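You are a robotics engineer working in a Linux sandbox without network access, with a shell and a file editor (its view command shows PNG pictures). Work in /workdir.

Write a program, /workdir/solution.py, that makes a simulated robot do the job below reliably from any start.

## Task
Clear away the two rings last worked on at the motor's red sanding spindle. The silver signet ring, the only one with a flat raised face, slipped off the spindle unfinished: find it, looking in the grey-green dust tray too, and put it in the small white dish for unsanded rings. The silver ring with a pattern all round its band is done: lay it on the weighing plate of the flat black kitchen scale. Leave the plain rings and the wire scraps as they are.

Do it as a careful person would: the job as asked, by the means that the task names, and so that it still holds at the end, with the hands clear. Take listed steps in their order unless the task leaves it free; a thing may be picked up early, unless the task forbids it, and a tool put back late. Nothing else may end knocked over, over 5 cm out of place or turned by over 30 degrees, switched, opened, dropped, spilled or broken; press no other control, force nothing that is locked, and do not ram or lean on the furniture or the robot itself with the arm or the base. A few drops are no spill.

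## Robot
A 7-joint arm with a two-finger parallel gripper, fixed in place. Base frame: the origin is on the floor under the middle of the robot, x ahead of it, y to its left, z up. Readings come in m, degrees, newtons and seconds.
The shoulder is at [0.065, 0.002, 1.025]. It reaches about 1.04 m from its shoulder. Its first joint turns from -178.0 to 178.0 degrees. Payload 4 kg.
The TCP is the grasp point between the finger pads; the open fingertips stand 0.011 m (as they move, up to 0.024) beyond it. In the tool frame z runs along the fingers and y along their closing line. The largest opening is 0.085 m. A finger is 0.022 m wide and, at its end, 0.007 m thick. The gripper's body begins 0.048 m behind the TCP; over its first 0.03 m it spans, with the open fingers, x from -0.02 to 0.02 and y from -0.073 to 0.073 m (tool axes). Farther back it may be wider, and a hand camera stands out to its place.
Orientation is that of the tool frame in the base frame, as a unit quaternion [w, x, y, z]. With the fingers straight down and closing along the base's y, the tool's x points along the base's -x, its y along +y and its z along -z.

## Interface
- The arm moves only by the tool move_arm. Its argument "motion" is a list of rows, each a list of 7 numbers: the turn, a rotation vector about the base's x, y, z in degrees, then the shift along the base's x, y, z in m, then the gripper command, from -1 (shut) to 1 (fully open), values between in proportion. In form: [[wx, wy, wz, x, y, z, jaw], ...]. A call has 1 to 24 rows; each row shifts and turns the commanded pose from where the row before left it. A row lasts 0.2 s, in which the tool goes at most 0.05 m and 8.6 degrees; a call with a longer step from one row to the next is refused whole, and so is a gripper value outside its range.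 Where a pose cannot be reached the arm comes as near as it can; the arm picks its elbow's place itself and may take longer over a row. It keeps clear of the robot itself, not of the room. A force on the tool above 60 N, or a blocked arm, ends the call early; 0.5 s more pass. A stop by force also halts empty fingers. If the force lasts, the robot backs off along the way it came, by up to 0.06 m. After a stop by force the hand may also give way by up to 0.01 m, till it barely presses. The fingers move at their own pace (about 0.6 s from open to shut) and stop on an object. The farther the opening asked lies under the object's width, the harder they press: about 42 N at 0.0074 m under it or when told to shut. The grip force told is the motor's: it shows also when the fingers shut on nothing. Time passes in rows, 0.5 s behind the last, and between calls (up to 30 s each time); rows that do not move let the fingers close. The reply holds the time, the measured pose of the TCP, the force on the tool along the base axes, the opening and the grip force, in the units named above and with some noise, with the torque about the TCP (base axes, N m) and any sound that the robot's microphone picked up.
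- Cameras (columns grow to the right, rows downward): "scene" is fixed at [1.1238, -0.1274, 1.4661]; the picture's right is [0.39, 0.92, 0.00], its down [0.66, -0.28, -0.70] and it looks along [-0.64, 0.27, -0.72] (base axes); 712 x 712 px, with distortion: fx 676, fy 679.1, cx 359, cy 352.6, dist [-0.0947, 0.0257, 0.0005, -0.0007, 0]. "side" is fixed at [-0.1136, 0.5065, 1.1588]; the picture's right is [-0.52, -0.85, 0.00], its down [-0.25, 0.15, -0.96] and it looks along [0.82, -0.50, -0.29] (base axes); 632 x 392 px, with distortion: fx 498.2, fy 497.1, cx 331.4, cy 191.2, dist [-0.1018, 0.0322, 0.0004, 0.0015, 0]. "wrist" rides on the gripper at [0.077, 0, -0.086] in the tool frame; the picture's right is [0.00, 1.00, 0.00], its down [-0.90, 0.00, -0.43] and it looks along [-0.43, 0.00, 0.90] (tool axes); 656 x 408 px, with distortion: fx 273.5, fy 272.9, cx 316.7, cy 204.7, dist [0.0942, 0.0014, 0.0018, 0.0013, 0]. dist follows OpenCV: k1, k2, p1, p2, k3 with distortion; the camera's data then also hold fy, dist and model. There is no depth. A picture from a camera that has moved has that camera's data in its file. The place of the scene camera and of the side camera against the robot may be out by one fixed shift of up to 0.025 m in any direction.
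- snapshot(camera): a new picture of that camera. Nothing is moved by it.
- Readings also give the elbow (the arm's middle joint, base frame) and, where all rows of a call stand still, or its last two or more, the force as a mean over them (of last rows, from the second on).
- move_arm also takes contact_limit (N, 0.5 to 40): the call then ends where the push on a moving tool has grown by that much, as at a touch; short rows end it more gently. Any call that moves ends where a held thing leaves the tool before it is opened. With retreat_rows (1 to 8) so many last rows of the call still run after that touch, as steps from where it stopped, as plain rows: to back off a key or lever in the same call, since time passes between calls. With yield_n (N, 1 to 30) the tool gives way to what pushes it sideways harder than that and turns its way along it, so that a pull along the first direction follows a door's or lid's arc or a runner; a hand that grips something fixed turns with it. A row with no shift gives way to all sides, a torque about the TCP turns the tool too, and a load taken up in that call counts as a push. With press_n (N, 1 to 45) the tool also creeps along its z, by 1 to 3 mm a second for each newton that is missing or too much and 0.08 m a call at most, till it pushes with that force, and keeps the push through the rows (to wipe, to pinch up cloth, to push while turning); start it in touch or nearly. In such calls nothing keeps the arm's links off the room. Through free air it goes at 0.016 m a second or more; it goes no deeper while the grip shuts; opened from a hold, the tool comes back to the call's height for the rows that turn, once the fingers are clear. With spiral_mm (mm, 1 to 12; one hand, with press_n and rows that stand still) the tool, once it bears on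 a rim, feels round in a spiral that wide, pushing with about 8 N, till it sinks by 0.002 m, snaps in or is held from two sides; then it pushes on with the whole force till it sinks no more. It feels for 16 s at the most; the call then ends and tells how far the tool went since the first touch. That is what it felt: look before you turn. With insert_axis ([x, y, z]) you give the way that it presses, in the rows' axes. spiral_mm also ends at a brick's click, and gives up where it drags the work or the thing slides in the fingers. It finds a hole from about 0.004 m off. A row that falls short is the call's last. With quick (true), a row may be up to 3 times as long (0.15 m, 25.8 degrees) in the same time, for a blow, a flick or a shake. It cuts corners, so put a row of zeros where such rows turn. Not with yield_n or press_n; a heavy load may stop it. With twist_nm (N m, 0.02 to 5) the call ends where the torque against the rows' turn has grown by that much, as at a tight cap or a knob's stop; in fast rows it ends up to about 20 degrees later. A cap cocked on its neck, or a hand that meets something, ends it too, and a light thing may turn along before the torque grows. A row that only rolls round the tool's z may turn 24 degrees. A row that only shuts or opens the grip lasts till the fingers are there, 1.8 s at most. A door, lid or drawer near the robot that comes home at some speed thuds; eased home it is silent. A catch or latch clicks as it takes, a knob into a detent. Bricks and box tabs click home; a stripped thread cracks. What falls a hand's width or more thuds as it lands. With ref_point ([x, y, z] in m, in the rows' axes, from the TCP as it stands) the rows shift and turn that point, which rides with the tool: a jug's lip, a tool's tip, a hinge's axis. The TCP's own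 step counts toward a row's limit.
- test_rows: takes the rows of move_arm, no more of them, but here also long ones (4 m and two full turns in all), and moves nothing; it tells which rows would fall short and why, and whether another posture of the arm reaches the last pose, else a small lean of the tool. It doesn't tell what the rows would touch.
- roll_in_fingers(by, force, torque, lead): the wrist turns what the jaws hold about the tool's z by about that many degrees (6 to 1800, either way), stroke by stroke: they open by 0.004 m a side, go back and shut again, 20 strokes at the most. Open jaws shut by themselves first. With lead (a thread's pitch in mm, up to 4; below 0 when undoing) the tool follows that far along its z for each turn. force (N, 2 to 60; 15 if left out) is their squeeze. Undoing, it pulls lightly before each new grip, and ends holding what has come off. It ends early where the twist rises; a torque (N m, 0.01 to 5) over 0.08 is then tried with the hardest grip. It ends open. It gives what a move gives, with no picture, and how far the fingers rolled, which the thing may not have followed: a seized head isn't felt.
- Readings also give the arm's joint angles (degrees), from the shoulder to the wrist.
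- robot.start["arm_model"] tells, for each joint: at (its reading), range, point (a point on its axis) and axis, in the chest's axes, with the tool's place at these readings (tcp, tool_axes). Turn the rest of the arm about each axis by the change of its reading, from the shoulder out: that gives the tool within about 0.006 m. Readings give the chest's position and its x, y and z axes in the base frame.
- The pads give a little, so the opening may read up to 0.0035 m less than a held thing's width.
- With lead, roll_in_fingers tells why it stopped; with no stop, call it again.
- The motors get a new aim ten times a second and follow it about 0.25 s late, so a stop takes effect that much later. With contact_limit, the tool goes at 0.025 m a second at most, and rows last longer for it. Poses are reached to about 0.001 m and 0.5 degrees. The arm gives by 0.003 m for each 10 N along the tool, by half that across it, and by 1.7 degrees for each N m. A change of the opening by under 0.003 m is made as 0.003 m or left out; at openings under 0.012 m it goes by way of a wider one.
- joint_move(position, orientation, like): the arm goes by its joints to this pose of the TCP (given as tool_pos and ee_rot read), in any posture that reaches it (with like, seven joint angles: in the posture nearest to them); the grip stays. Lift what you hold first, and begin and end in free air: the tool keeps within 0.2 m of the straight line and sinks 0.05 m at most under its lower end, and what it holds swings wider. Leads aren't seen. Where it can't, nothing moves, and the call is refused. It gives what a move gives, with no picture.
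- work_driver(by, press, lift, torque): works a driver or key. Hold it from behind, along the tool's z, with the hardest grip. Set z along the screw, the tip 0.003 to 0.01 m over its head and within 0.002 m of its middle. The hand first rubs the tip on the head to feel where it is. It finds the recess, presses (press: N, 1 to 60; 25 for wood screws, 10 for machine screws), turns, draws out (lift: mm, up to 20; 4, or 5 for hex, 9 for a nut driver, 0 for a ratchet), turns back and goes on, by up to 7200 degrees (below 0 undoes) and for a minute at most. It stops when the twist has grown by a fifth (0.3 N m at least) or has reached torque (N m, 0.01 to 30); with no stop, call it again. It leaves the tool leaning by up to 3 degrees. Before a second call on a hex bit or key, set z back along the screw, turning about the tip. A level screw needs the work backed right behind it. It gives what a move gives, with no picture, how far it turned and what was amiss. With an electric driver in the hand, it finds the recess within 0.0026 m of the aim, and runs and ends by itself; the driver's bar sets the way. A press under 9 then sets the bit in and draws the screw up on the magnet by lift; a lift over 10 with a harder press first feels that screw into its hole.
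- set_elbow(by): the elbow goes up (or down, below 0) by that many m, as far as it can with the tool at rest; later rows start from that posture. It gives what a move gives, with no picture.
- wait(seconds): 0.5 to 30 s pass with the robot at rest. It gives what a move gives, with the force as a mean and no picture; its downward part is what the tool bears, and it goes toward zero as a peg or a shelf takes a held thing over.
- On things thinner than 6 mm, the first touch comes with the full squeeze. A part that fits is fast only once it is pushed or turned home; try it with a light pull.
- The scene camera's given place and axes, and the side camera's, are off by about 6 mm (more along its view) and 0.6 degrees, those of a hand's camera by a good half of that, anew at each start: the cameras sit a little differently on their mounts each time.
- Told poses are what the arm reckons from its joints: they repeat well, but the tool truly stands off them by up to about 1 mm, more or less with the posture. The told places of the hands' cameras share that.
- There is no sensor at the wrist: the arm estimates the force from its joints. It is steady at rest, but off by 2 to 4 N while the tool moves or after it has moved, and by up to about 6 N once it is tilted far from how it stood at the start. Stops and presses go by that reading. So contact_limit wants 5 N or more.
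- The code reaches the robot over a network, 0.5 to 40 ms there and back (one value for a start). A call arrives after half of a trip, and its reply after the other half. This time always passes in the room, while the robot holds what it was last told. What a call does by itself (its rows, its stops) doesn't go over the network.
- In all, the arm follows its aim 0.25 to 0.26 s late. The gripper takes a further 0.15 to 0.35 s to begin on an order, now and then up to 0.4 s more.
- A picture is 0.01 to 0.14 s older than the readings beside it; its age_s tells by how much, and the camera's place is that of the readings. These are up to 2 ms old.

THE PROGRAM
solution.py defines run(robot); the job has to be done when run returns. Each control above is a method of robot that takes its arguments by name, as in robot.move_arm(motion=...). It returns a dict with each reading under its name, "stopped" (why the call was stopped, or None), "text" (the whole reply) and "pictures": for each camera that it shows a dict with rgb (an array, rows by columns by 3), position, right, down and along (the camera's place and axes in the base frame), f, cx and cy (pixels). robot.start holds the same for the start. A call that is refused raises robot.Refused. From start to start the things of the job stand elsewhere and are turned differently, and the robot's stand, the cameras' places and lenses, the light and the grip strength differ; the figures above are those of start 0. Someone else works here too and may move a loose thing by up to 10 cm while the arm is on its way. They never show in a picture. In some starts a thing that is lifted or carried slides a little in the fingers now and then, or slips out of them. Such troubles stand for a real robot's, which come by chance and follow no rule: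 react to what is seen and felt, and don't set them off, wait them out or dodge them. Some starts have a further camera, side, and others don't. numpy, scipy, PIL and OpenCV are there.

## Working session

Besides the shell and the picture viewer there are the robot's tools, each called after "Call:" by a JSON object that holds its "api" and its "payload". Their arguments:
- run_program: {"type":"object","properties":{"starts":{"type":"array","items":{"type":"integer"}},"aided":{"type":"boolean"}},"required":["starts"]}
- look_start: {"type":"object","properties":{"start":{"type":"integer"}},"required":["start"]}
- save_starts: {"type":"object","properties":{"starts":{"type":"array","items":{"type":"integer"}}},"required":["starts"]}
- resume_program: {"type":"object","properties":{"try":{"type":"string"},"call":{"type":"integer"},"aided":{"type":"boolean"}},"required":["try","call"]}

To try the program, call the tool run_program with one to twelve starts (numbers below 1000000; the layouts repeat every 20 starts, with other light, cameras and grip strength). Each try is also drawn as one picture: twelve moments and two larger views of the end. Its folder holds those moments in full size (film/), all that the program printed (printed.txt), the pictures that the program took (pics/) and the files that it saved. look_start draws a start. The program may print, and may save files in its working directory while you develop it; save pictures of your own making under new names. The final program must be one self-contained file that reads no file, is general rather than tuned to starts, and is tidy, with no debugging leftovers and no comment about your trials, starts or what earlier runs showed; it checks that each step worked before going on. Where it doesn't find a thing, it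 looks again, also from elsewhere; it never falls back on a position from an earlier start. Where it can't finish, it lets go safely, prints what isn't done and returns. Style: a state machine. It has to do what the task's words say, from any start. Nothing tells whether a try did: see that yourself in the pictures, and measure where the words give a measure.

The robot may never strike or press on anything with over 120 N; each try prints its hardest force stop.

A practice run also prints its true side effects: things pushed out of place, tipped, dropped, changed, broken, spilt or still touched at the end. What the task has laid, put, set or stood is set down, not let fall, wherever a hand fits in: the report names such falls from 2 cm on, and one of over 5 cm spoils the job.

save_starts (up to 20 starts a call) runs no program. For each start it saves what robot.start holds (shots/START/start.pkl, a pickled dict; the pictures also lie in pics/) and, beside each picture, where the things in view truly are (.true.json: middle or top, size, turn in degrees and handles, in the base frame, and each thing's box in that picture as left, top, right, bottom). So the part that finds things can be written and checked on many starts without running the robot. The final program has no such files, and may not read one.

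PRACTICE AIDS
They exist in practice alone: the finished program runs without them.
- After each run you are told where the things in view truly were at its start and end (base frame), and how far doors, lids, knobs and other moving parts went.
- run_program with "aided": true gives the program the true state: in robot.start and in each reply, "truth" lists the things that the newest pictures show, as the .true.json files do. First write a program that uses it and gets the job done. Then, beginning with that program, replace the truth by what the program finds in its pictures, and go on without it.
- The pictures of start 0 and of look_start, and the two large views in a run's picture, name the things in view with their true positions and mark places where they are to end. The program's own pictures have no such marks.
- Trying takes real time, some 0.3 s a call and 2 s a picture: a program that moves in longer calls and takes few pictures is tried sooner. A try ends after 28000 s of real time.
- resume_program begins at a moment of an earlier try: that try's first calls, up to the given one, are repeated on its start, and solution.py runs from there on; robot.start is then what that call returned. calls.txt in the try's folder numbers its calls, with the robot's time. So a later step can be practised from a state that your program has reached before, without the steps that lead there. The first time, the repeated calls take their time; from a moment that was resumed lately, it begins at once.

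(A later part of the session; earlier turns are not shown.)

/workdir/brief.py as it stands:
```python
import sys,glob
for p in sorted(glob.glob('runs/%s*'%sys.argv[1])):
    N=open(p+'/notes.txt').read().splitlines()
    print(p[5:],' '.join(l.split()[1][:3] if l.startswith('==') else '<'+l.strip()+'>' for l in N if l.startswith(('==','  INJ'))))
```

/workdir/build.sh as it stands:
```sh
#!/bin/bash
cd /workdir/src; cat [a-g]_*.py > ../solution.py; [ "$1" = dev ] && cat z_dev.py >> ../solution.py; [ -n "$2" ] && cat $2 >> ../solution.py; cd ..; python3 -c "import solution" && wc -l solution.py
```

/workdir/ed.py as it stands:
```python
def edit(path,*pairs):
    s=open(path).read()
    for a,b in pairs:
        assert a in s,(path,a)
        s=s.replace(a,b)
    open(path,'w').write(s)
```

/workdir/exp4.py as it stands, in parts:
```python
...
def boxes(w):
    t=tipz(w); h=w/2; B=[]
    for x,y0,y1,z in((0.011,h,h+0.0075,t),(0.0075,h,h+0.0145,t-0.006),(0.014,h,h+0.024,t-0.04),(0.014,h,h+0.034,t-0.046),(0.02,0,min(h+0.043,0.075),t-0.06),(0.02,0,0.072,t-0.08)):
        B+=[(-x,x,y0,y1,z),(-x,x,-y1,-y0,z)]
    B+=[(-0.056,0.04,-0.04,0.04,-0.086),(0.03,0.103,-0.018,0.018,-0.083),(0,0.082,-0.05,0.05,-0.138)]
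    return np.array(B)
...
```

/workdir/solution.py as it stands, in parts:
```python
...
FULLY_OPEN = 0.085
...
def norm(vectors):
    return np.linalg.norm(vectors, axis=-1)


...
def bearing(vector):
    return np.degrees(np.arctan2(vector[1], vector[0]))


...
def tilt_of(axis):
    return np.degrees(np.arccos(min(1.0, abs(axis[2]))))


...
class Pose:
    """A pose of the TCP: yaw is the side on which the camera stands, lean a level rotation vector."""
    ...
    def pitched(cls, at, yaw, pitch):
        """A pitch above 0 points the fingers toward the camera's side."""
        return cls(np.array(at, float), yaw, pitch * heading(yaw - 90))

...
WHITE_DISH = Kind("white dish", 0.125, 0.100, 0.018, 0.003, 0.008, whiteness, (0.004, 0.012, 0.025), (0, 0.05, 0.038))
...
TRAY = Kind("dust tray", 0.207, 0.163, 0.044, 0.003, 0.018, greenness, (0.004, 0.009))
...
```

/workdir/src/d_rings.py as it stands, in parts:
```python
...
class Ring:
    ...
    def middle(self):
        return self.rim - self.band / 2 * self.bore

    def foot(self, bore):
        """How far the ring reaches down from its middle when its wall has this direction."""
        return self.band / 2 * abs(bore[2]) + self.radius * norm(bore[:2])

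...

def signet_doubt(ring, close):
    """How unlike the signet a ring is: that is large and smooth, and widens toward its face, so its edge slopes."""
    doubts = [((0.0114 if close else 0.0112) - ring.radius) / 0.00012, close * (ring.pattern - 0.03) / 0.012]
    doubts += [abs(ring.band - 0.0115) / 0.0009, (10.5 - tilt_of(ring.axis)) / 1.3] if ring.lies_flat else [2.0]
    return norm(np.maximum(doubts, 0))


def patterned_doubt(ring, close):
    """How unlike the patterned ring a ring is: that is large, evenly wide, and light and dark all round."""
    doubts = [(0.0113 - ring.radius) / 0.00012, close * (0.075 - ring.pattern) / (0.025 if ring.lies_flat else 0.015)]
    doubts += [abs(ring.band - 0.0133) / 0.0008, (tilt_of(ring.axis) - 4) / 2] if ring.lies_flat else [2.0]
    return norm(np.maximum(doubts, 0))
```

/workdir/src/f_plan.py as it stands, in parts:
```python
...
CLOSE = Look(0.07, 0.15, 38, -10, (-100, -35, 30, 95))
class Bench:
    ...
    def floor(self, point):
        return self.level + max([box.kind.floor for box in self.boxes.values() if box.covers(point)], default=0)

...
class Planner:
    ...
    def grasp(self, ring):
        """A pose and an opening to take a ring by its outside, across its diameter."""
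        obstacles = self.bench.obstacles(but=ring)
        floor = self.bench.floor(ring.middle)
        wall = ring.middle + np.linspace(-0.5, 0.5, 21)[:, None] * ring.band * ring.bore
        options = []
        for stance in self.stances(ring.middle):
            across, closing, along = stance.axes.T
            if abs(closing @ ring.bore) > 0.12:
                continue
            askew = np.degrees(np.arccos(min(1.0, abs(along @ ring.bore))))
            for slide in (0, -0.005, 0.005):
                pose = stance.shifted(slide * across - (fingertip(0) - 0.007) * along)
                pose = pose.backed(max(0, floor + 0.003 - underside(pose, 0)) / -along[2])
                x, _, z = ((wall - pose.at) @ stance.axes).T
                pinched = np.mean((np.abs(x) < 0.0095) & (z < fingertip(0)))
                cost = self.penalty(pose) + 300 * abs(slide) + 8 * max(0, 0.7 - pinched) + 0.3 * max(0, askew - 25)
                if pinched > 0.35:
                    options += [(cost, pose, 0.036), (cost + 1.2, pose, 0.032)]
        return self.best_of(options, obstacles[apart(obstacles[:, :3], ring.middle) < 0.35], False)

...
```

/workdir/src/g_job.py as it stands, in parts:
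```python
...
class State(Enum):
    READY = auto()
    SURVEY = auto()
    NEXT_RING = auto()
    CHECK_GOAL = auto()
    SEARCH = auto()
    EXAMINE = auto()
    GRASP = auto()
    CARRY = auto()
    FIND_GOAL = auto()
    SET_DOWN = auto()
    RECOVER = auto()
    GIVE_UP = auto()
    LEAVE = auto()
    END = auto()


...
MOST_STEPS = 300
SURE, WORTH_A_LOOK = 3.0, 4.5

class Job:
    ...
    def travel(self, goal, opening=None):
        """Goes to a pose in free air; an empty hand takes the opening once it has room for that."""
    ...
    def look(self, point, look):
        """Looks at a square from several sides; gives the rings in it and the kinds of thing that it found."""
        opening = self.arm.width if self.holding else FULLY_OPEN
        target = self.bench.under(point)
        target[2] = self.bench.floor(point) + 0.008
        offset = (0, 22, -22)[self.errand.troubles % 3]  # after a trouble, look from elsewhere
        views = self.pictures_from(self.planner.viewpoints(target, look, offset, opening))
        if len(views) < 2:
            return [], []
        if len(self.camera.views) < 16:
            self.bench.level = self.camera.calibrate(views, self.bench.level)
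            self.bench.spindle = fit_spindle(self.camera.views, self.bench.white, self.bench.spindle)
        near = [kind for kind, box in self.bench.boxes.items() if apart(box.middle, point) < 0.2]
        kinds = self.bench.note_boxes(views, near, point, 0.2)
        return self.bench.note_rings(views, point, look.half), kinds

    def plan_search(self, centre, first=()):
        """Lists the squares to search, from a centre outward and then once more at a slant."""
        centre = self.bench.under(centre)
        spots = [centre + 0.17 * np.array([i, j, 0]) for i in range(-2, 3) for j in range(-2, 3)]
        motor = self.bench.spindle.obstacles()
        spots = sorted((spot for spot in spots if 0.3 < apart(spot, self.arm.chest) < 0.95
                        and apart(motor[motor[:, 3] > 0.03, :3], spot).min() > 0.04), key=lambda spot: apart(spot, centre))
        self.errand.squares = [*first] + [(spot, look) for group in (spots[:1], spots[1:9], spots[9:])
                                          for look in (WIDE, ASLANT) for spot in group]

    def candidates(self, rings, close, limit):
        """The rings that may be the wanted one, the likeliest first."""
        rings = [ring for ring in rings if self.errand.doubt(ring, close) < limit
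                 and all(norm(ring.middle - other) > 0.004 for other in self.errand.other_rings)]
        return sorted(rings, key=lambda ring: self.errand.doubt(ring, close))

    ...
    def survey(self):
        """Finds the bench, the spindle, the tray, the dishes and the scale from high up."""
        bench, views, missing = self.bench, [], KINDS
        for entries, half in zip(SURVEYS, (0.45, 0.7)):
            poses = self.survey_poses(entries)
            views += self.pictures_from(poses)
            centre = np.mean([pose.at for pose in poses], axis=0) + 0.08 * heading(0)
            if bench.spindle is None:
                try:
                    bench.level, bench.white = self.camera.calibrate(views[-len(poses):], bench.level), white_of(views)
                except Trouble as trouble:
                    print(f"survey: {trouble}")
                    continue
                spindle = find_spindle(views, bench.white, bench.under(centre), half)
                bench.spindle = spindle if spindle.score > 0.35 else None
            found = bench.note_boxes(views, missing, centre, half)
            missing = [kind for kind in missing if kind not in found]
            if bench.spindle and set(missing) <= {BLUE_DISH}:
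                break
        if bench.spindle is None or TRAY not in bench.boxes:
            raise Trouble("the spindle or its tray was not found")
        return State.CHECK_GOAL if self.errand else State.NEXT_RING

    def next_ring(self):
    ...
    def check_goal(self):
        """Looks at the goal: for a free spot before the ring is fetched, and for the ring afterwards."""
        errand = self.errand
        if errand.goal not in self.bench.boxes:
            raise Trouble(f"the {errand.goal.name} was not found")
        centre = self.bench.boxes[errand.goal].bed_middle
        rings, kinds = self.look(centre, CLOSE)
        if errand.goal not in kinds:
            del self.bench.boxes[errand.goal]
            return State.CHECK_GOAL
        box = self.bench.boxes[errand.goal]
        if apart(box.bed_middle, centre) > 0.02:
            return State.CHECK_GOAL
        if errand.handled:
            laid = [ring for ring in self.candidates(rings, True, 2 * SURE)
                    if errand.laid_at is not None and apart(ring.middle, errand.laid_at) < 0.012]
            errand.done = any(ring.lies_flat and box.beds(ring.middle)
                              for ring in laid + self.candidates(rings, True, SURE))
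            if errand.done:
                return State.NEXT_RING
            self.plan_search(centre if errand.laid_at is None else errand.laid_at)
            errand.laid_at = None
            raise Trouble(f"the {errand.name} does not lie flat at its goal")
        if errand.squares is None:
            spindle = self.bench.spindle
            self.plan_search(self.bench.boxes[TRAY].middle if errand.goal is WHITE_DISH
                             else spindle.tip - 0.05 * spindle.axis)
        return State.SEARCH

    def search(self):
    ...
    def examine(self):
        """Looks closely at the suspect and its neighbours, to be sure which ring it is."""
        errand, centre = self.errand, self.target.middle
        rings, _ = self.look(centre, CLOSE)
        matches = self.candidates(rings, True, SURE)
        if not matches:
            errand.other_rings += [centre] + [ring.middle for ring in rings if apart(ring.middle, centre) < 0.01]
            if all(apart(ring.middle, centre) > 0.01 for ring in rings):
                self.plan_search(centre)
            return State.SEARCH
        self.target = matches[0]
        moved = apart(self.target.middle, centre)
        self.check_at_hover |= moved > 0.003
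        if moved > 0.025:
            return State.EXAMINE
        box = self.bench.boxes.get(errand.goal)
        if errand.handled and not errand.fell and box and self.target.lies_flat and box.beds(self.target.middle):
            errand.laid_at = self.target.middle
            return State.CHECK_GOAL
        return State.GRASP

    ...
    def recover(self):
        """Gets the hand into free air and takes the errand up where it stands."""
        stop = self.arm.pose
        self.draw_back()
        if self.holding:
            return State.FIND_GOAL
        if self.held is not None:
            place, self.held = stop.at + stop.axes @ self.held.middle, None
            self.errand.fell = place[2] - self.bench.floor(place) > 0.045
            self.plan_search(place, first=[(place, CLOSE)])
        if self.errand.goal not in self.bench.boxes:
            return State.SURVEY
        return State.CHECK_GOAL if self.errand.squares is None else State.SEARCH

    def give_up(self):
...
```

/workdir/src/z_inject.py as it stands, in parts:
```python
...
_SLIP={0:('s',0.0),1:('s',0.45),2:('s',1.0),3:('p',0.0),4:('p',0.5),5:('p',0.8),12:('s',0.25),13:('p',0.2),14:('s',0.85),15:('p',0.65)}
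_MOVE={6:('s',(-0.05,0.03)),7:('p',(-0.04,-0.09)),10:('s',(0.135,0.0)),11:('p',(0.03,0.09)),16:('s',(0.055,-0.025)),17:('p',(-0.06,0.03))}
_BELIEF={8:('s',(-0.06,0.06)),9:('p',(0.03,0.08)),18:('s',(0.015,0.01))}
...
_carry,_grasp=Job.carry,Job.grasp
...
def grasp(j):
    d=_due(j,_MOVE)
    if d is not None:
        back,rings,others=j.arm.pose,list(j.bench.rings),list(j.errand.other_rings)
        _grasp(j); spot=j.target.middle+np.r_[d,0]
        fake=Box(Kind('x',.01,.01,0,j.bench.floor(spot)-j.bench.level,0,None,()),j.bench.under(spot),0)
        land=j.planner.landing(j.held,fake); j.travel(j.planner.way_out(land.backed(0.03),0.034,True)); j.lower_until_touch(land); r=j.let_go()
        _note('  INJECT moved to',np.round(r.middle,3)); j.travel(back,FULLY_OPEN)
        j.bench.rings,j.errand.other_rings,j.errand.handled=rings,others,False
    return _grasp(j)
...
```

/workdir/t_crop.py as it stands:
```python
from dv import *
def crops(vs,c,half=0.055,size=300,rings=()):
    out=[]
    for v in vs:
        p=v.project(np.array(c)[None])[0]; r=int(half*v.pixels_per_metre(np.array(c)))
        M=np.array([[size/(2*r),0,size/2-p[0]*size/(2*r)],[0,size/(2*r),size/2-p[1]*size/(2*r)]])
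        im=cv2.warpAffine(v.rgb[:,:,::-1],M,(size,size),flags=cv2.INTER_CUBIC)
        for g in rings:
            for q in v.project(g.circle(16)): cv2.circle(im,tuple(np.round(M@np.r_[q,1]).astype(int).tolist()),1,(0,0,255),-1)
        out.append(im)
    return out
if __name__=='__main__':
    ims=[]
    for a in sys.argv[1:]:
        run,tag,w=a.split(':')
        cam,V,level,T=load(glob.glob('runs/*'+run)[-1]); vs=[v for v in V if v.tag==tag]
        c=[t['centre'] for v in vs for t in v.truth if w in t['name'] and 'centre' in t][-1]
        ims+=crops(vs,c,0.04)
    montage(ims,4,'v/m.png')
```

Call:
{"api": "run_program", "payload": {"starts": [100002,101003,102004,103000,104005,105006], "aided": true}}

```text
start 100002: the program ran to its end; ended at 273 s after 144 calls; force stops 0; side effects: none; picture: runs/014_start100002/film.png
truly, at the start (base frame, m): large polished silver signet ring middle [0.539, 0.32, 0.77], turned -90.0 degrees; casting dish middle [0.693, 0.006, 0.769], turned 70.0 degrees; large patterned polished silver ring middle [0.471, 0.214, 0.767], turned -47.0 degrees; kitchen scale pan top [0.508, -0.161, 0.778], turned -94.0 degrees; mid-size wide plain polished silver ring middle [0.455, 0.159, 0.772], turned -167.0 degrees; mid-size wide plain polished silver ring middle [0.456, 0.146, 0.766], turned 147.0 degrees; mid-size wide plain cast silver ring middle [0.482, 0.137, 0.765], turned -90.0 degrees; paint brush middle [0.465, 0.005, 0.768], turned 6.0 degrees; small narrow plain cast silver ring middle [0.503, 0.196, 0.765], turned -90.0 degrees; brown wire scrap middle [0.543, 0.209, 0.762], turned -90.0 degrees; sanding spindle middle [0.461, 0.368, 0.845], turned to 0.0 degrees (shut 0.0, open 360.0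); upper newspaper sheet middle [0.54, 0.268, 0.761], its own corners [[0.343, 0.435, 0.761], [0.352, 0.091, 0.765], [0.737, 0.1, 0.764], [0.728, 0.445, 0.766]], 100% lying open; small narrow plain cast silver ring middle [0.402, 0.292, 0.764], turned -90.0 degrees; red polishing mop middle [0.635, 0.194, 0.769], turned -90.0 degrees; brown wire scrap middle [0.445, 0.307, 0.765], turned -90.0 degrees; lower newspaper sheet middle [0.542, 0.29, 0.76], its own corners [[0.345, 0.441, 0.76], [0.37, 0.112, 0.76], [0.738, 0.139, 0.761], [0.714, 0.468, 0.761]], 100% lying open
truly, at the end (base frame, m): large polished silver signet ring middle [0.682, 0.013, 0.77], turned -133.0 degrees; casting dish middle [0.693, 0.006, 0.769], turned 70.0 degrees; large patterned polished silver ring middle [0.507, -0.163, 0.785], turned -44.0 degrees; kitchen scale pan top [0.508, -0.161, 0.778], turned -94.0 degrees; sanding spindle middle [0.461, 0.368, 0.845], turned to 0.0 degrees (shut 0.0, open 360.0); mid-size wide plain polished silver ring middle [0.455, 0.159, 0.772], turned -166.0 degrees; small narrow plain cast silver ring middle [0.503, 0.196, 0.765], turned -90.0 degrees; mid-size wide plain polished silver ring middle [0.456, 0.146, 0.766], turned 147.0 degrees; brown wire scrap middle [0.543, 0.209, 0.762], turned -90.0 degrees; mid-size wide plain cast silver ring middle [0.482, 0.137, 0.765], turned -90.0 degrees; brown wire scrap middle [0.445, 0.307, 0.765], turned -90.0 degrees; upper newspaper sheet middle [0.54, 0.268, 0.761], its own corners [[0.343, 0.435, 0.761], [0.352, 0.091, 0.765], [0.737, 0.1, 0.764], [0.728, 0.445, 0.766]], 100% lying open; dust tray middle [0.528, 0.329, 0.783], turned -87.0 degrees; lower newspaper sheet middle [0.542, 0.29, 0.76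], its own corners [[0.345, 0.441, 0.76], [0.37, 0.112, 0.76], [0.738, 0.139, 0.761], [0.714, 0.468, 0.761]], 100% lying open; small narrow plain cast silver ring middle [0.402, 0.292, 0.764], turned -90.0 degrees; wire scrap middle [0.45, 0.348, 0.765], turned -90.0 degrees
truly, parts that move: sanding spindle turns from 0 (shut) to 360 (open) degrees: 0 at the start, 0 to 0 on the way, 0 at the end; kitchen scale tare button slides from 0 (shut) to 2 (open) mm: -0 at the start, -0 to -0 on the way, -0 at the end; lock bolt slides from 0 (shut) to 14 (open) mm: -0 at the start, -0 to -0 on the way, -0 at the end
carry: injected slip
done: the signet ring to the white dish
done: the patterned ring to the kitchen scale

start 101003: the program ran to its end; ended at 879 s after 476 calls; force stops 0; side effects: large polished silver signet ring was let fall 4 cm into its place; picture: runs/014_start101003/film.png
truly, at the start (base frame, m): large polished silver signet ring middle [0.539, 0.37, 0.77], turned -90.0 degrees; casting dish middle [0.754, 0.053, 0.769], turned -154.0 degrees; large patterned polished silver ring middle [0.439, 0.252, 0.767], turned 54.0 degrees; kitchen scale pan top [0.508, -0.111, 0.778], turned -94.0 degrees; sanding spindle middle [0.461, 0.418, 0.845], turned to 0.0 degrees (shut 0.0, open 360.0); small narrow plain cast silver ring middle [0.402, 0.342, 0.764], turned -90.0 degrees; wire scrap middle [0.45, 0.398, 0.765], turned -90.0 degrees; wire scrap middle [0.448, 0.435, 0.765], turned -90.0 degrees; wire scrap middle [0.505, 0.428, 0.765], turned -90.0 degrees; dust tray middle [0.529, 0.379, 0.783], turned -87.0 degrees; mid-size wide plain polished silver ring middle [0.455, 0.209, 0.772], turned -167.0 degrees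; motor switch middle [0.349, 0.599, 0.768], turned to 0.0 degrees (shut 0.0, open 50.0); small narrow plain cast silver ring middle [0.503, 0.246, 0.765], turned -90.0 degrees; mid-size wide plain polished silver ring middle [0.456, 0.196, 0.766], turned 147.0 degrees; lower newspaper sheet middle [0.542, 0.34, 0.76], its own corners [[0.345, 0.491, 0.76], [0.37, 0.162, 0.76], [0.738, 0.189, 0.761], [0.714, 0.518, 0.761]], 100% lying open; lock bolt middle [0.277, 0.546, 0.721], slid to -0.0 (shut 0.0, open 0.014)
truly, at the end (base frame, m): large polished silver signet ring middle [0.626, 0.247, 0.782], turned -87.0 degrees; casting dish middle [0.754, 0.053, 0.769], turned -154.0 degrees; large patterned polished silver ring middle [0.509, -0.112, 0.785], turned -23.0 degrees; kitchen scale pan top [0.508, -0.111, 0.778], turned -94.0 degrees; mid-size wide plain polished silver ring middle [0.455, 0.209, 0.772], turned -167.0 degrees; sanding spindle middle [0.461, 0.418, 0.845], turned to 0.0 degrees (shut 0.0, open 360.0); mid-size wide plain polished silver ring middle [0.456, 0.196, 0.766], turned 147.0 degrees; mid-size wide plain cast silver ring middle [0.482, 0.187, 0.765], turned -90.0 degrees; small narrow plain cast silver ring middle [0.503, 0.246, 0.765], turned -90.0 degrees; brown wire scrap middle [0.543, 0.259, 0.762], turned -90.0 degrees; upper newspaper sheet middle [0.54, 0.318, 0.761], its own corners [[0.343, 0.485, 0.761], [0.352, 0.141, 0.765], [0.737, 0.15, 0.764], [0.728, 0.495, 0.766]], 100% lying open; lower newspaper sheet middle [0.542, 0.34, 0.76], its own corners [[0.345, 0.491, 0.76], [0.37, 0.162, 0.76], [0.738, 0.189, 0.761], [0.714, 0.518, 0.761]], 100% lying open; small narrow plain cast silver ring middle [0.402, 0.342, 0.764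], turned -90.0 degrees; red polishing mop middle [0.635, 0.244, 0.769], turned -90.0 degrees; dust tray middle [0.529, 0.379, 0.783], turned -87.0 degrees; paint brush middle [0.465, 0.055, 0.768], turned 6.0 degrees
truly, parts that move: sanding spindle turns from 0 (shut) to 360 (open) degrees: 0 at the start, 0 to 0 on the way, 0 at the end; motor switch turns from 0 (shut) to 50 (open) degrees: 0 at the start, 0 to 0 on the way, 0 at the end; lock bolt slides from 0 (shut) to 14 (open) mm: -0 at the start, -0 to -0 on the way, -0 at the end; kitchen scale tare button slides from 0 (shut) to 2 (open) mm: -0 at the start, -0 to -0 on the way, -0 at the end; table drawer slides from 0 (shut) to 330 (open) mm: 92 at the start, 92 to 92 on the way, 92 at the end; drawer key turns from 0 (shut) to 90 (open) degrees: -0 at the start, -0 to -0 on the way, -0 at the end; pliers handle turns from 0 (shut) to 35 (open) degrees: 0 at the start, 0 to 0 on the way, 0 at the end
carry: injected slip
search: the signet ring was not found
NOT done: the signet ring to the white dish
done: the patterned ring to the kitchen scale

start 102004: the program ran to its end; ended at 258 s after 135 calls; force stops 0; side effects: large polished silver signet ring was let fall 3 cm into its place; picture: runs/014_start102004/film.png
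truly, at the start (base frame, m): large polished silver signet ring middle [0.539, 0.37, 0.77], turned -90.0 degrees; casting dish middle [0.774, 0.055, 0.769], turned -13.0 degrees; large patterned polished silver ring middle [0.451, 0.251, 0.767], turned 104.0 degrees; kitchen scale pan top [0.508, -0.111, 0.778], turned -94.0 degrees; kitchen scale middle [0.49, -0.11, 0.769], turned -94.0 degrees; kitchen scale tare button middle [0.4, -0.159, 0.779], slid to -0.0 (shut 0.0, open 0.002); paint brush middle [0.465, 0.055, 0.768], turned 6.0 degrees; dish for sanded rings middle [0.715, -0.115, 0.769], turned -95.0 degrees; small narrow plain cast silver ring middle [0.738, 0.046, 0.768], turned -134.0 degrees; mid-size wide plain cast silver ring middle [0.482, 0.187, 0.765], turned -90.0 degrees; mid-size wide plain polished silver ring middle [0.456, 0.196, 0.766], turned 147.0 degrees; mid-size wide plain polished silver ring middle [0.455, 0.209, 0.772], turned -167.0 degrees
truly, at the end (base frame, m): large polished silver signet ring middle [0.771, 0.06, 0.77], turned -37.0 degrees; casting dish middle [0.774, 0.055, 0.769], turned -13.0 degrees; large patterned polished silver ring middle [0.509, -0.113, 0.785], turned 103.0 degrees; kitchen scale pan top [0.508, -0.111, 0.778], turned -94.0 degrees; mid-size wide plain polished silver ring middle [0.455, 0.209, 0.772], turned -167.0 degrees; sanding spindle middle [0.461, 0.418, 0.845], turned to 0.0 degrees (shut 0.0, open 360.0); mid-size wide plain polished silver ring middle [0.456, 0.196, 0.766], turned 147.0 degrees; mid-size wide plain cast silver ring middle [0.482, 0.187, 0.765], turned -90.0 degrees; small narrow plain cast silver ring middle [0.503, 0.246, 0.765], turned -90.0 degrees; brown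 wire scrap middle [0.543, 0.259, 0.762], turned -90.0 degrees; upper newspaper sheet middle [0.54, 0.318, 0.761], its own corners [[0.343, 0.485, 0.761], [0.352, 0.141, 0.765], [0.737, 0.15, 0.764], [0.728, 0.495, 0.766]], 100% lying open; brown wire scrap middle [0.445, 0.357, 0.765], turned -90.0 degrees; lower newspaper sheet middle [0.542, 0.34, 0.76], its own corners [[0.345, 0.491, 0.76], [0.37, 0.162, 0.76], [0.738, 0.189, 0.761], [0.714, 0.518, 0.761]], 100% lying open; small narrow plain cast silver ring middle [0.402, 0.342, 0.764], turned -90.0 degrees; red polishing mop middle [0.635, 0.244, 0.769], turned -90.0 degrees; dust tray middle [0.528, 0.379, 0.783], turned -87.0 degrees
truly, parts that move: kitchen scale tare button slides from 0 (shut) to 2 (open) mm: -0 at the start, -0 to -0 on the way, -0 at the end; sanding spindle turns from 0 (shut) to 360 (open) degrees: 0 at the start, 0 to 0 on the way, 0 at the end
carry: injected slip
done: the signet ring to the white dish
done: the patterned ring to the kitchen scale

start 103000: the program ran to its end; ended at 280 s after 151 calls; force stops 0; side effects: none; picture: runs/014_start103000/film.png
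truly, at the start (base frame, m): large polished silver signet ring middle [0.589, 0.42, 0.77], turned -90.0 degrees; casting dish middle [0.804, 0.074, 0.769], turned -7.0 degrees; large patterned polished silver ring middle [0.52, 0.3, 0.767], turned -90.0 degrees; kitchen scale pan top [0.558, -0.061, 0.778], turned -94.0 degrees; sanding spindle middle [0.511, 0.468, 0.845], turned to 0.0 degrees (shut 0.0, open 360.0); small narrow plain cast silver ring middle [0.452, 0.392, 0.764], turned -90.0 degrees; mid-size wide plain polished silver ring middle [0.505, 0.259, 0.772], turned -167.0 degrees; mid-size wide plain polished silver ring middle [0.506, 0.247, 0.766], turned 147.0 degrees; small narrow plain cast silver ring middle [0.553, 0.296, 0.765], turned -90.0 degrees; mid-size wide plain cast silver ring middle [0.532, 0.237, 0.765], turned -90.0 degrees; dust tray middle [0.579, 0.429, 0.783], turned -87.0 degrees; wire scrap middle [0.555, 0.478, 0.765], turned -90.0 degrees; upper newspaper sheet middle [0.59, 0.368, 0.761], its own corners [[0.394, 0.535, 0.761], [0.402, 0.191, 0.765], [0.787, 0.2, 0.764], [0.778, 0.545, 0.766]], 100% lying open; lower newspaper sheet middle [0.592, 0.39, 0.76], its own corners [[0.395, 0.541, 0.76], [0.42, 0.212, 0.76], [0.789, 0.239, 0.761], [0.764, 0.568, 0.761]], 100% lying open; lock bolt middle [0.327, 0.596, 0.721], slid to -0.0 (shut 0.0, open 0.014); paint brush middle [0.515, 0.105, 0.768], turned 6.0 degrees
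truly, at the end (base frame, m): large polished silver signet ring middle [0.805, 0.08, 0.77], turned -129.0 degrees; casting dish middle [0.804, 0.074, 0.769], turned -7.0 degrees; large patterned polished silver ring middle [0.557, -0.062, 0.785], turned -86.0 degrees; kitchen scale pan top [0.558, -0.061, 0.778], turned -94.0 degrees; mid-size wide plain polished silver ring middle [0.505, 0.259, 0.772], turned -167.0 degrees; mid-size wide plain polished silver ring middle [0.506, 0.246, 0.766], turned 147.0 degrees; mid-size wide plain cast silver ring middle [0.532, 0.237, 0.765], turned -90.0 degrees; small narrow plain cast silver ring middle [0.553, 0.296, 0.765], turned -90.0 degrees; paint brush middle [0.515, 0.105, 0.768], turned 6.0 degrees; sanding spindle middle [0.511, 0.468, 0.845], turned to 0.0 degrees (shut 0.0, open 360.0); brown wire scrap middle [0.593, 0.309, 0.762], turned -90.0 degrees; small narrow plain cast silver ring middle [0.452, 0.392, 0.764], turned -90.0 degrees; brown wire scrap middle [0.495, 0.407, 0.765], turned -90.0 degrees; upper newspaper sheet middle [0.59, 0.368, 0.761], its own corners [[0.393, 0.535, 0.761], [0.402, 0.191, 0.765], [0.787, 0.2, 0.764], [0.778, 0.545, 0.766]], 100% lying open; lower newspaper sheet middle [0.592, 0.39, 0.76], its own corners [[0.395, 0.541, 0.76], [0.42, 0.212, 0.76], [0.789, 0.239, 0.761], [0.764, 0.568, 0.761]], 100% lying open; red polishing mop middle [0.685, 0.294, 0.769], turned -90.0 degrees
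truly, parts that move: sanding spindle turns from 0 (shut) to 360 (open) degrees: 0 at the start, 0 to 0 on the way, 0 at the end; lock bolt slides from 0 (shut) to 14 (open) mm: -0 at the start, -0 to -0 on the way, -0 at the end; kitchen scale tare button slides from 0 (shut) to 2 (open) mm: -0 at the start, -0 to -0 on the way, -0 at the end; table drawer slides from 0 (shut) to 330 (open) mm: 92 at the start, 92 to 92 on the way, 92 at the end
carry: injected slip
done: the signet ring to the white dish
done: the patterned ring to the kitchen scale

start 104005: the program ran to its end; ended at 269 s after 143 calls; force stops 0; side effects: none; picture: runs/014_start104005/film.png
truly, at the start (base frame, m): large polished silver signet ring middle [0.539, 0.32, 0.77], turned -90.0 degrees; casting dish middle [0.761, -0.002, 0.769], turned 33.0 degrees; large patterned polished silver ring middle [0.457, 0.206, 0.767], turned -130.0 degrees; kitchen scale pan top [0.508, -0.161, 0.778], turned -94.0 degrees; paint brush middle [0.465, 0.005, 0.768], turned 6.0 degrees; kitchen scale middle [0.49, -0.16, 0.769], turned -94.0 degrees; mid-size wide plain cast silver ring middle [0.482, 0.137, 0.765], turned -90.0 degrees; mid-size wide plain polished silver ring middle [0.456, 0.146, 0.766], turned 147.0 degrees; mid-size wide plain polished silver ring middle [0.455, 0.159, 0.772], turned -167.0 degrees; small narrow plain cast silver ring middle [0.742, -0.034, 0.768], turned -88.0 degrees; small narrow plain cast silver ring middle [0.503, 0.196, 0.765], turned -90.0 degrees; kitchen scale tare button middle [0.4, -0.209, 0.779], slid to -0.0 (shut 0.0, open 0.002); dish for sanded rings middle [0.715, -0.165, 0.769], turned -95.0 degrees; red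 polishing mop middle [0.635, 0.194, 0.769], turned -90.0 degrees; brown wire scrap middle [0.543, 0.209, 0.762], turned -90.0 degrees; large wide plain cast silver ring middle [0.796, 0.002, 0.769], turned 46.0 degrees
truly, at the end (base frame, m): large polished silver signet ring middle [0.757, 0.01, 0.77], turned -165.0 degrees; casting dish middle [0.762, -0.003, 0.769], turned 33.0 degrees; large patterned polished silver ring middle [0.508, -0.158, 0.785], turned -149.0 degrees; kitchen scale pan top [0.508, -0.161, 0.778], turned -94.0 degrees; sanding spindle middle [0.461, 0.368, 0.845], turned to 0.0 degrees (shut 0.0, open 360.0); mid-size wide plain polished silver ring middle [0.455, 0.159, 0.772], turned -167.0 degrees; small narrow plain cast silver ring middle [0.503, 0.196, 0.765], turned -90.0 degrees; mid-size wide plain polished silver ring middle [0.456, 0.146, 0.766], turned 147.0 degrees; brown wire scrap middle [0.543, 0.209, 0.762], turned -90.0 degrees; mid-size wide plain cast silver ring middle [0.482, 0.137, 0.765], turned -90.0 degrees; upper newspaper sheet middle [0.54, 0.268, 0.761], its own corners [[0.343, 0.435, 0.761], [0.352, 0.091, 0.765], [0.737, 0.1, 0.764], [0.728, 0.445, 0.766]], 100% lying open; brown wire scrap middle [0.445, 0.307, 0.765], turned -90.0 degrees; dust tray middle [0.529, 0.329, 0.783], turned -87.0 degrees; lower newspaper sheet middle [0.542, 0.29, 0.76], its own corners [[0.345, 0.441, 0.76], [0.37, 0.112, 0.76], [0.738, 0.139, 0.761], [0.714, 0.468, 0.761]], 100% lying open; small narrow plain cast silver ring middle [0.402, 0.292, 0.764], turned -90.0 degrees; wire scrap middle [0.45, 0.348, 0.765], turned -90.0 degrees
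truly, parts that move: kitchen scale tare button slides from 0 (shut) to 2 (open) mm: -0 at the start, -0 to -0 on the way, -0 at the end; sanding spindle turns from 0 (shut) to 360 (open) degrees: 0 at the start, 0 to 0 on the way, 0 at the end; lock bolt slides from 0 (shut) to 14 (open) mm: -0 at the start, -0 to -0 on the way, -0 at the end
carry: injected slip
done: the signet ring to the white dish
done: the patterned ring to the kitchen scale

start 105006: the program ran to its end; ended at 284 s after 152 calls; force stops 0; side effects: none; picture: runs/014_start105006/film.png
truly, at the start (base frame, m): large polished silver signet ring middle [0.489, 0.37, 0.77], turned -90.0 degrees; casting dish middle [0.722, 0.068, 0.769], turned -83.0 degrees; large patterned polished silver ring middle [0.394, 0.255, 0.767], turned 7.0 degrees; kitchen scale pan top [0.458, -0.111, 0.778], turned -94.0 degrees; sanding spindle middle [0.411, 0.418, 0.845], turned to 0.0 degrees (shut 0.0, open 360.0); small narrow plain cast silver ring middle [0.453, 0.246, 0.765], turned -90.0 degrees; brown wire scrap middle [0.493, 0.259, 0.762], turned -90.0 degrees; mid-size wide plain polished silver ring middle [0.405, 0.209, 0.772], turned -167.0 degrees; upper newspaper sheet middle [0.49, 0.318, 0.761], its own corners [[0.293, 0.485, 0.761], [0.302, 0.141, 0.765], [0.687, 0.15, 0.764], [0.678, 0.495, 0.766]], 100% lying open; mid-size wide plain cast silver ring middle [0.432, 0.187, 0.765], turned -90.0 degrees; dust tray middle [0.479, 0.379, 0.783], turned -87.0 degrees; lower newspaper sheet middle [0.492, 0.34, 0.76], its own corners [[0.295, 0.491, 0.76], [0.32, 0.162, 0.76], [0.688, 0.189, 0.761], [0.664, 0.518, 0.761]], 100% lying open; mid-size wide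 plain polished silver ring middle [0.406, 0.196, 0.766], turned 147.0 degrees; red polishing mop middle [0.585, 0.244, 0.769], turned -90.0 degrees; brown wire scrap middle [0.395, 0.357, 0.765], turned -90.0 degrees; small narrow plain cast silver ring middle [0.352, 0.342, 0.764], turned -90.0 degrees
truly, at the end (base frame, m): large polished silver signet ring middle [0.734, 0.074, 0.77], turned -114.0 degrees; casting dish middle [0.723, 0.068, 0.769], turned -83.0 degrees; large patterned polished silver ring middle [0.457, -0.111, 0.785], turned -38.0 degrees; kitchen scale pan top [0.458, -0.111, 0.778], turned -94.0 degrees; sanding spindle middle [0.411, 0.418, 0.845], turned to 0.0 degrees (shut 0.0, open 360.0); mid-size wide plain polished silver ring middle [0.405, 0.209, 0.772], turned -167.0 degrees; small narrow plain cast silver ring middle [0.453, 0.246, 0.765], turned -90.0 degrees; mid-size wide plain cast silver ring middle [0.432, 0.187, 0.765], turned -90.0 degrees; brown wire scrap middle [0.493, 0.259, 0.762], turned -90.0 degrees; mid-size wide plain polished silver ring middle [0.406, 0.196, 0.766], turned 147.0 degrees; red polishing mop middle [0.585, 0.244, 0.769], turned -90.0 degrees; upper newspaper sheet middle [0.49, 0.318, 0.761], its own corners [[0.293, 0.485, 0.761], [0.302, 0.141, 0.765], [0.687, 0.15, 0.764], [0.678, 0.495, 0.766]], 100% lying open; lower newspaper sheet middle [0.492, 0.34, 0.76], its own corners [[0.295, 0.491, 0.76], [0.32, 0.162, 0.76], [0.688, 0.189, 0.761], [0.664, 0.518, 0.761]], 100% lying open; dust tray middle [0.479, 0.379, 0.783], turned -87.0 degrees; paint brush middle [0.415, 0.055, 0.768], turned 6.0 degrees; small narrow plain cast silver ring middle [0.352, 0.342, 0.764], turned -90.0 degrees
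truly, parts that move: sanding spindle turns from 0 (shut) to 360 (open) degrees: 0 at the start, 0 to 0 on the way, 0 at the end; kitchen scale tare button slides from 0 (shut) to 2 (open) mm: -0 at the start, -0 to -0 on the way, -0 at the end
carry: injected slip
done: the signet ring to the white dish
done: the patterned ring to the kitchen scale
```

```bash
cd /workdir; python3 brief.py 014 | cut -c1-330; sed -n '/INJECT/,$p' runs/014_start101003/notes.txt | grep -v "box\|move" | head -24; grep -h "0.62.*0.24.*0.78" runs/014_start101003/notes.txt; python3 t_crop.py 101003:SEARCH20:signet 101003:SEARCH24:signet
```

```text
014_start100002 REA SUR NEX CHE SEA SEA EXA GRA <INJECT slip at [0.539 0.321 0.826]> REC SEA SEA EXA GRA CAR SET CHE NEX CHE SEA EXA GRA CAR SET CHE NEX CHE NEX LEA
014_start101003 REA SUR NEX CHE SEA SEA EXA GRA <INJECT slip at [0.621 0.251 0.846]> REC SEA SEA EXA SEA SEA SEA SEA SEA SEA EXA SEA SEA SEA SEA SEA SEA SEA SEA SEA SEA SEA SEA SEA SEA SEA SEA SEA SEA SEA SEA SEA SEA SEA SEA SEA SEA SEA SEA SEA SEA SEA SEA GIV NEX CHE SEA EXA GRA CAR SET CHE NEX LEA
014_start102004 REA SUR NEX CHE SEA SEA EXA GRA <INJECT slip at [0.772 0.058 0.827]> REC SEA SEA EXA CHE NEX CHE SEA SEA EXA GRA CAR SET CHE NEX CHE NEX LEA
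014_start103000 REA SUR NEX CHE SEA SEA EXA GRA CAR SET CHE NEX CHE SEA SEA EXA GRA <INJECT slip at [0.523 0.296 0.83 ]> REC SEA SEA EXA GRA CAR SET CHE NEX CHE NEX LEA
014_start104005 REA SUR NEX CHE SEA SEA EXA GRA CAR SET CHE NEX CHE SEA EXA GRA <INJECT slip at [0.481 0.031 0.832]> REC SEA SEA EXA GRA CAR SET CHE NEX CHE NEX LEA
014_start105006 REA SUR NEX CHE SEA SEA EXA GRA CAR SET CHE NEX CHE SEA SEA EXA GRA <INJECT slip at [ 0.443 -0.035  0.834]> REC SEA SEA EXA GRA CAR SET CHE NEX CHE NEX LEA
  INJECT slip at [0.621 0.251 0.846]
== RECOVER signet ring t 106.1 cpu 30 pic 20
== SEARCH signet ring t 107.0 cpu 30 pic 20
  rings at [0.637 0.225 0.823] 0.07 4 level 0.7609
     sc1.00 [0.6257 0.2466 0.7817] r11.28 b12.0 t14 p17 STEEP sd2.2 pd4.4
     sc0.44 [0.6349 0.2446 0.769 ] r11.92 b16.1 t1 p23 flat sd8.9 pd4.1
== SEARCH signet ring t 121.9 cpu 33 pic 24
== EXAMINE signet ring t 121.9 cpu 33 pic 24
  rings at [0.626 0.247 0.782] 0.07 4 level 0.7609
     sc1.00 [0.6258 0.2465 0.7815] r11.10 b12.0 t14 p18 STEEP sd3.2 pd4.6
     sc0.35 [0.6346 0.2446 0.7689] r12.16 b15.8 t1 p24 flat sd8.5 pd3.8
== SEARCH signet ring t 134.6 cpu 36 pic 28
  rings at [0.637 0.225 0.761] 0.12 4 level 0.7609
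     sc1.00 [0.6258 0.2466 0.7815] r11.14 b12.0 t12 p16 STEEP sd3.0 pd4.6
     sc0.57 [0.6351 0.2448 0.7716] r11.96 b12.0 t3 p18 STEEP sd2.0 pd4.3
== SEARCH signet ring t 147.7 cpu 41 pic 32
  rings at [0.637 0.225 0.761] 0.11 6 level 0.7609
     sc1.00 [0.6258 0.2467 0.7814] r11.20 b12.0 t13 p17 STEEP sd2.6 pd4.5
     sc0.33 [0.6348 0.2448 0.7687] r11.83 b15.6 t2 p21 flat sd8.2 pd3.6
== SEARCH signet ring t 165.3 cpu 47 pic 38
  rings at [0.637 0.055 0.761] 0.12 4 level 0.7609
     sc0.69 [0.7189 0.0527 0.7691] r11.25 b10.4 t4 p8 flat sd5.2 pd4.5
== SEARCH signet ring t 181.0 cpu 53 pic 42
  rings at [0.637 0.395 0.761] 0.12 4 level 0.7609
     sc1.00 [0.6257 0.2466 0.7817] r11.28 b12.0 t14 p17 STEEP sd2.2 pd4.4
  rings at [0.626 0.247 0.782] 0.07 4 level 0.7609
     sc1.00 [0.6258 0.2465 0.7815] r11.10 b12.0 t14 p18 STEEP sd3.2 pd4.6
     sc1.00 [0.6258 0.2466 0.7815] r11.14 b12.0 t12 p16 STEEP sd3.0 pd4.6
     sc1.00 [0.6258 0.2467 0.7814] r11.20 b12.0 t13 p17 STEEP sd2.6 pd4.5Traceback (most recent call last):
  File "/workdir/t_crop.py", line 17, in <module>
    c=[t['centre'] for v in vs for t in v.truth if w in t['name'] and 'centre' in t][-1]
      ~~~~~~~~~~~~~~~~~~~~~~~~~~~~~~~~~~~~~~~~~~~~~~~~~~~~~~~~~~~~~~~~~~~~~~~~~~~~~~^^^^
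IndexError: list index out of range
```

View /workdir/v/m.png

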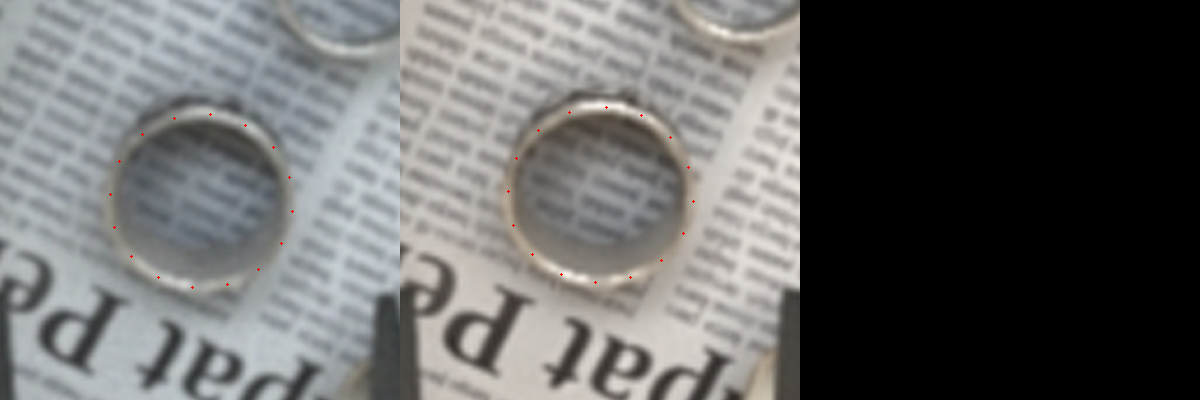

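```bash
cd /workdir; python3 - <<'EOF'
from ed import edit
s=open('src/d_rings.py').read()
a=s.index('def signet_doubt(')
s=s[:a]+'''def signet_doubt(ring, close):
    """How unlike the signet a ring is: that is large and smooth, and widens toward its face, so its edge slopes."""
    lacks_slope = 10.5 - tilt_of(ring.axis)
    doubts = [((0.01135 if close else 0.01115) - ring.radius) / 0.00013, close * (ring.pattern - 0.03) / 0.012]
    if ring.lies_flat:
        doubts += [abs(ring.band - 0.0115) / 0.0009, lacks_slope / 1.3]
    else:
        doubts += [2.0, (0.7 - ring.score) / 0.1, lacks_slope / 3]
    return norm(np.maximum(doubts, 0))


def patterned_doubt(ring, close):
    """How unlike the patterned ring a ring is: that is large, evenly wide, and light and dark all round."""
    doubts = [(0.0113 - ring.radius) / 0.00013, close * (0.075 - ring.pattern) / (0.025 if ring.lies_flat else 0.015)]
    if ring.lies_flat:
        doubts += [abs(ring.band - 0.0133) / 0.0008, (tilt_of(ring.axis) - 4) / 2]
    else:
        doubts += [2.0, (0.7 - ring.score) / 0.1]
    return norm(np.maximum(doubts, 0))


'''
open('src/d_rings.py','w').write(s)
edit('src/f_plan.py',
("        floor = self.bench.floor(ring.middle)\n","        floor = max(self.bench.floor(ring.middle), ring.middle[2] - ring.foot(ring.bore))\n"))
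edit('src/g_job.py',
("    NEXT_RING = auto()\n","    TAKE_STOCK = auto()\n    NEXT_RING = auto()\n"),
("return State.CHECK_GOAL if self.errand else State.NEXT_RING\n",'''return State.CHECK_GOAL if self.errand else State.TAKE_STOCK

    def take_stock(self):
        """Notes the rings round the spindle's tip and in the dust tray; each search starts from one of these."""
        spindle = self.bench.spindle
        for errand, centre in zip(self.errands, (self.bench.boxes[TRAY].middle, spindle.tip - 0.05 * spindle.axis)):
            errand.squares = self.search_plan(centre)
            self.look(centre, WIDE)
        return State.NEXT_RING
'''),
("        offset = (0, 22, -22)[self.errand.troubles % 3]","        offset = (0, 22, -22)[sum(errand.troubles for errand in self.errands) % 3]"),
("len(self.camera.views) < 16","len(self.camera.views) < 20"),
('''    def plan_search(self, centre, first=()):
        """Lists the squares to search, from a centre outward and then once more at a slant."""''','''    def search_plan(self, centre):
        """The squares to search, from a centre outward; each round of them is then repeated at a slant."""'''),
('''        self.errand.squares = [*first] + [(spot, look) for group in (spots[:1], spots[1:9], spots[9:])
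                                          for look in (WIDE, ASLANT) for spot in group]''',
'''        return [(spot, look) for group in (spots[:1], spots[1:9], spots[9:]) for look in (WIDE, ASLANT) for spot in group]'''),
("self.plan_search(centre if errand.laid_at is None else errand.laid_at)","errand.squares = self.search_plan(centre if errand.laid_at is None else errand.laid_at)"),
('''        if errand.squares is None:
            spindle = self.bench.spindle
            self.plan_search(self.bench.boxes[TRAY].middle if errand.goal is WHITE_DISH
                             else spindle.tip - 0.05 * spindle.axis)
''',''),
("                self.plan_search(centre)\n","                errand.squares = self.search_plan(centre)\n"),
("self.plan_search(place, first=[(place, CLOSE)])","self.errand.squares = [(place, CLOSE), *self.search_plan(place)]"),
("        return State.CHECK_GOAL if self.errand.squares is None else State.SEARCH\n","        return State.SEARCH\n"),
("        matches = self.candidates(rings, True, SURE)\n","        matches = self.candidates(rings, True, LIKELY if errand.handled else SURE)\n"),
("SURE, WORTH_A_LOOK = 3.0, 4.5","SURE, LIKELY = 3.0, 4.5"),("WORTH_A_LOOK","LIKELY"),
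)
edit('src/z_inject.py',
("17:('p',(-0.06,0.03))}","17:('p',(-0.06,0.03)),19:('s',(0.01,0.0)),20:('p',(0.09,-0.05)),21:('s',(0.12,-0.2))}"),
("        _grasp(j); spot","        st=j.planner.stances\n        if _SC>=19: j.planner.stances=lambda p:[Pose.pitched(p,bearing(p)-(30 if _SC!=20 else 80),-35)]; j.target.bore_=1; bo=j.planner.best_of; j.planner.best_of=lambda o,*a:o[0][1:]\n        _grasp(j)\n        if _SC>=19: j.planner.stances=lambda p:[Pose.pitched(p,bearing(p)-30,42)]\n        spot"),
("; j.travel(back,FULLY_OPEN)","; j.travel(back,FULLY_OPEN); j.planner.stances=st; j.planner.__dict__.pop('best_of',0)"))
EOF
cat > inj.sh <<'EOF'
./build.sh dev; cat src/z_inject.py >> solution.py; python3 -m py_compile solution.py
EOF
bash inj.sh; sed -n '/def check_goal/,/def grasp/p' src/g_job.py
```

```text
1384 solution.py
    def check_goal(self):
        """Looks at the goal: for a free spot before the ring is fetched, and for the ring afterwards."""
        errand = self.errand
        if errand.goal not in self.bench.boxes:
            raise Trouble(f"the {errand.goal.name} was not found")
        centre = self.bench.boxes[errand.goal].bed_middle
        rings, kinds = self.look(centre, CLOSE)
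        if errand.goal not in kinds:
            del self.bench.boxes[errand.goal]
            return State.CHECK_GOAL
        box = self.bench.boxes[errand.goal]
        if apart(box.bed_middle, centre) > 0.02:
            return State.CHECK_GOAL
        if errand.handled:
            laid = [ring for ring in self.candidates(rings, True, 2 * SURE)
                    if errand.laid_at is not None and apart(ring.middle, errand.laid_at) < 0.012]
            errand.done = any(ring.lies_flat and box.beds(ring.middle)
                              for ring in laid + self.candidates(rings, True, SURE))
            if errand.done:
                return State.NEXT_RING
            errand.squares = self.search_plan(centre if errand.laid_at is None else errand.laid_at)
            errand.laid_at = None
            raise Trouble(f"the {errand.name} does not lie flat at its goal")
        return State.SEARCH

    def search(self):
        """Picks a known ring that is worth a close look, or else searches the next square."""
        suspects = self.candidates(self.bench.rings, False, LIKELY)
        squares = self.errand.squares
        if suspects and (self.errand.doubt(suspects[0], False) < SURE or not squares or squares[0][1] is ASLANT):
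            self.target = suspects[0]
            return State.EXAMINE
        if not squares:
            print(f"search: the {self.errand.name} was not found")
            return State.GIVE_UP
        self.look(*squares.pop(0))
        return State.SEARCH

    def examine(self):
        """Looks closely at the suspect and its neighbours, to be sure which ring it is."""
        errand, centre = self.errand, self.target.middle
        rings, _ = self.look(centre, CLOSE)
        matches = self.candidates(rings, True, LIKELY if errand.handled else SURE)
        if not matches:
            errand.other_rings += [centre] + [ring.middle for ring in rings if apart(ring.middle, centre) < 0.01]
            if all(apart(ring.middle, centre) > 0.01 for ring in rings):
                errand.squares = self.search_plan(centre)
            return State.SEARCH
        self.target = matches[0]
        moved = apart(self.target.middle, centre)
        self.check_at_hover |= moved > 0.003
        if moved > 0.025:
            return State.EXAMINE
        box = self.bench.boxes.get(errand.goal)
        if errand.handled and not errand.fell and box and self.target.lies_flat and box.beds(self.target.middle):
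            errand.laid_at = self.target.middle
            return State.CHECK_GOAL
        return State.GRASP

    def grasp(self):
```

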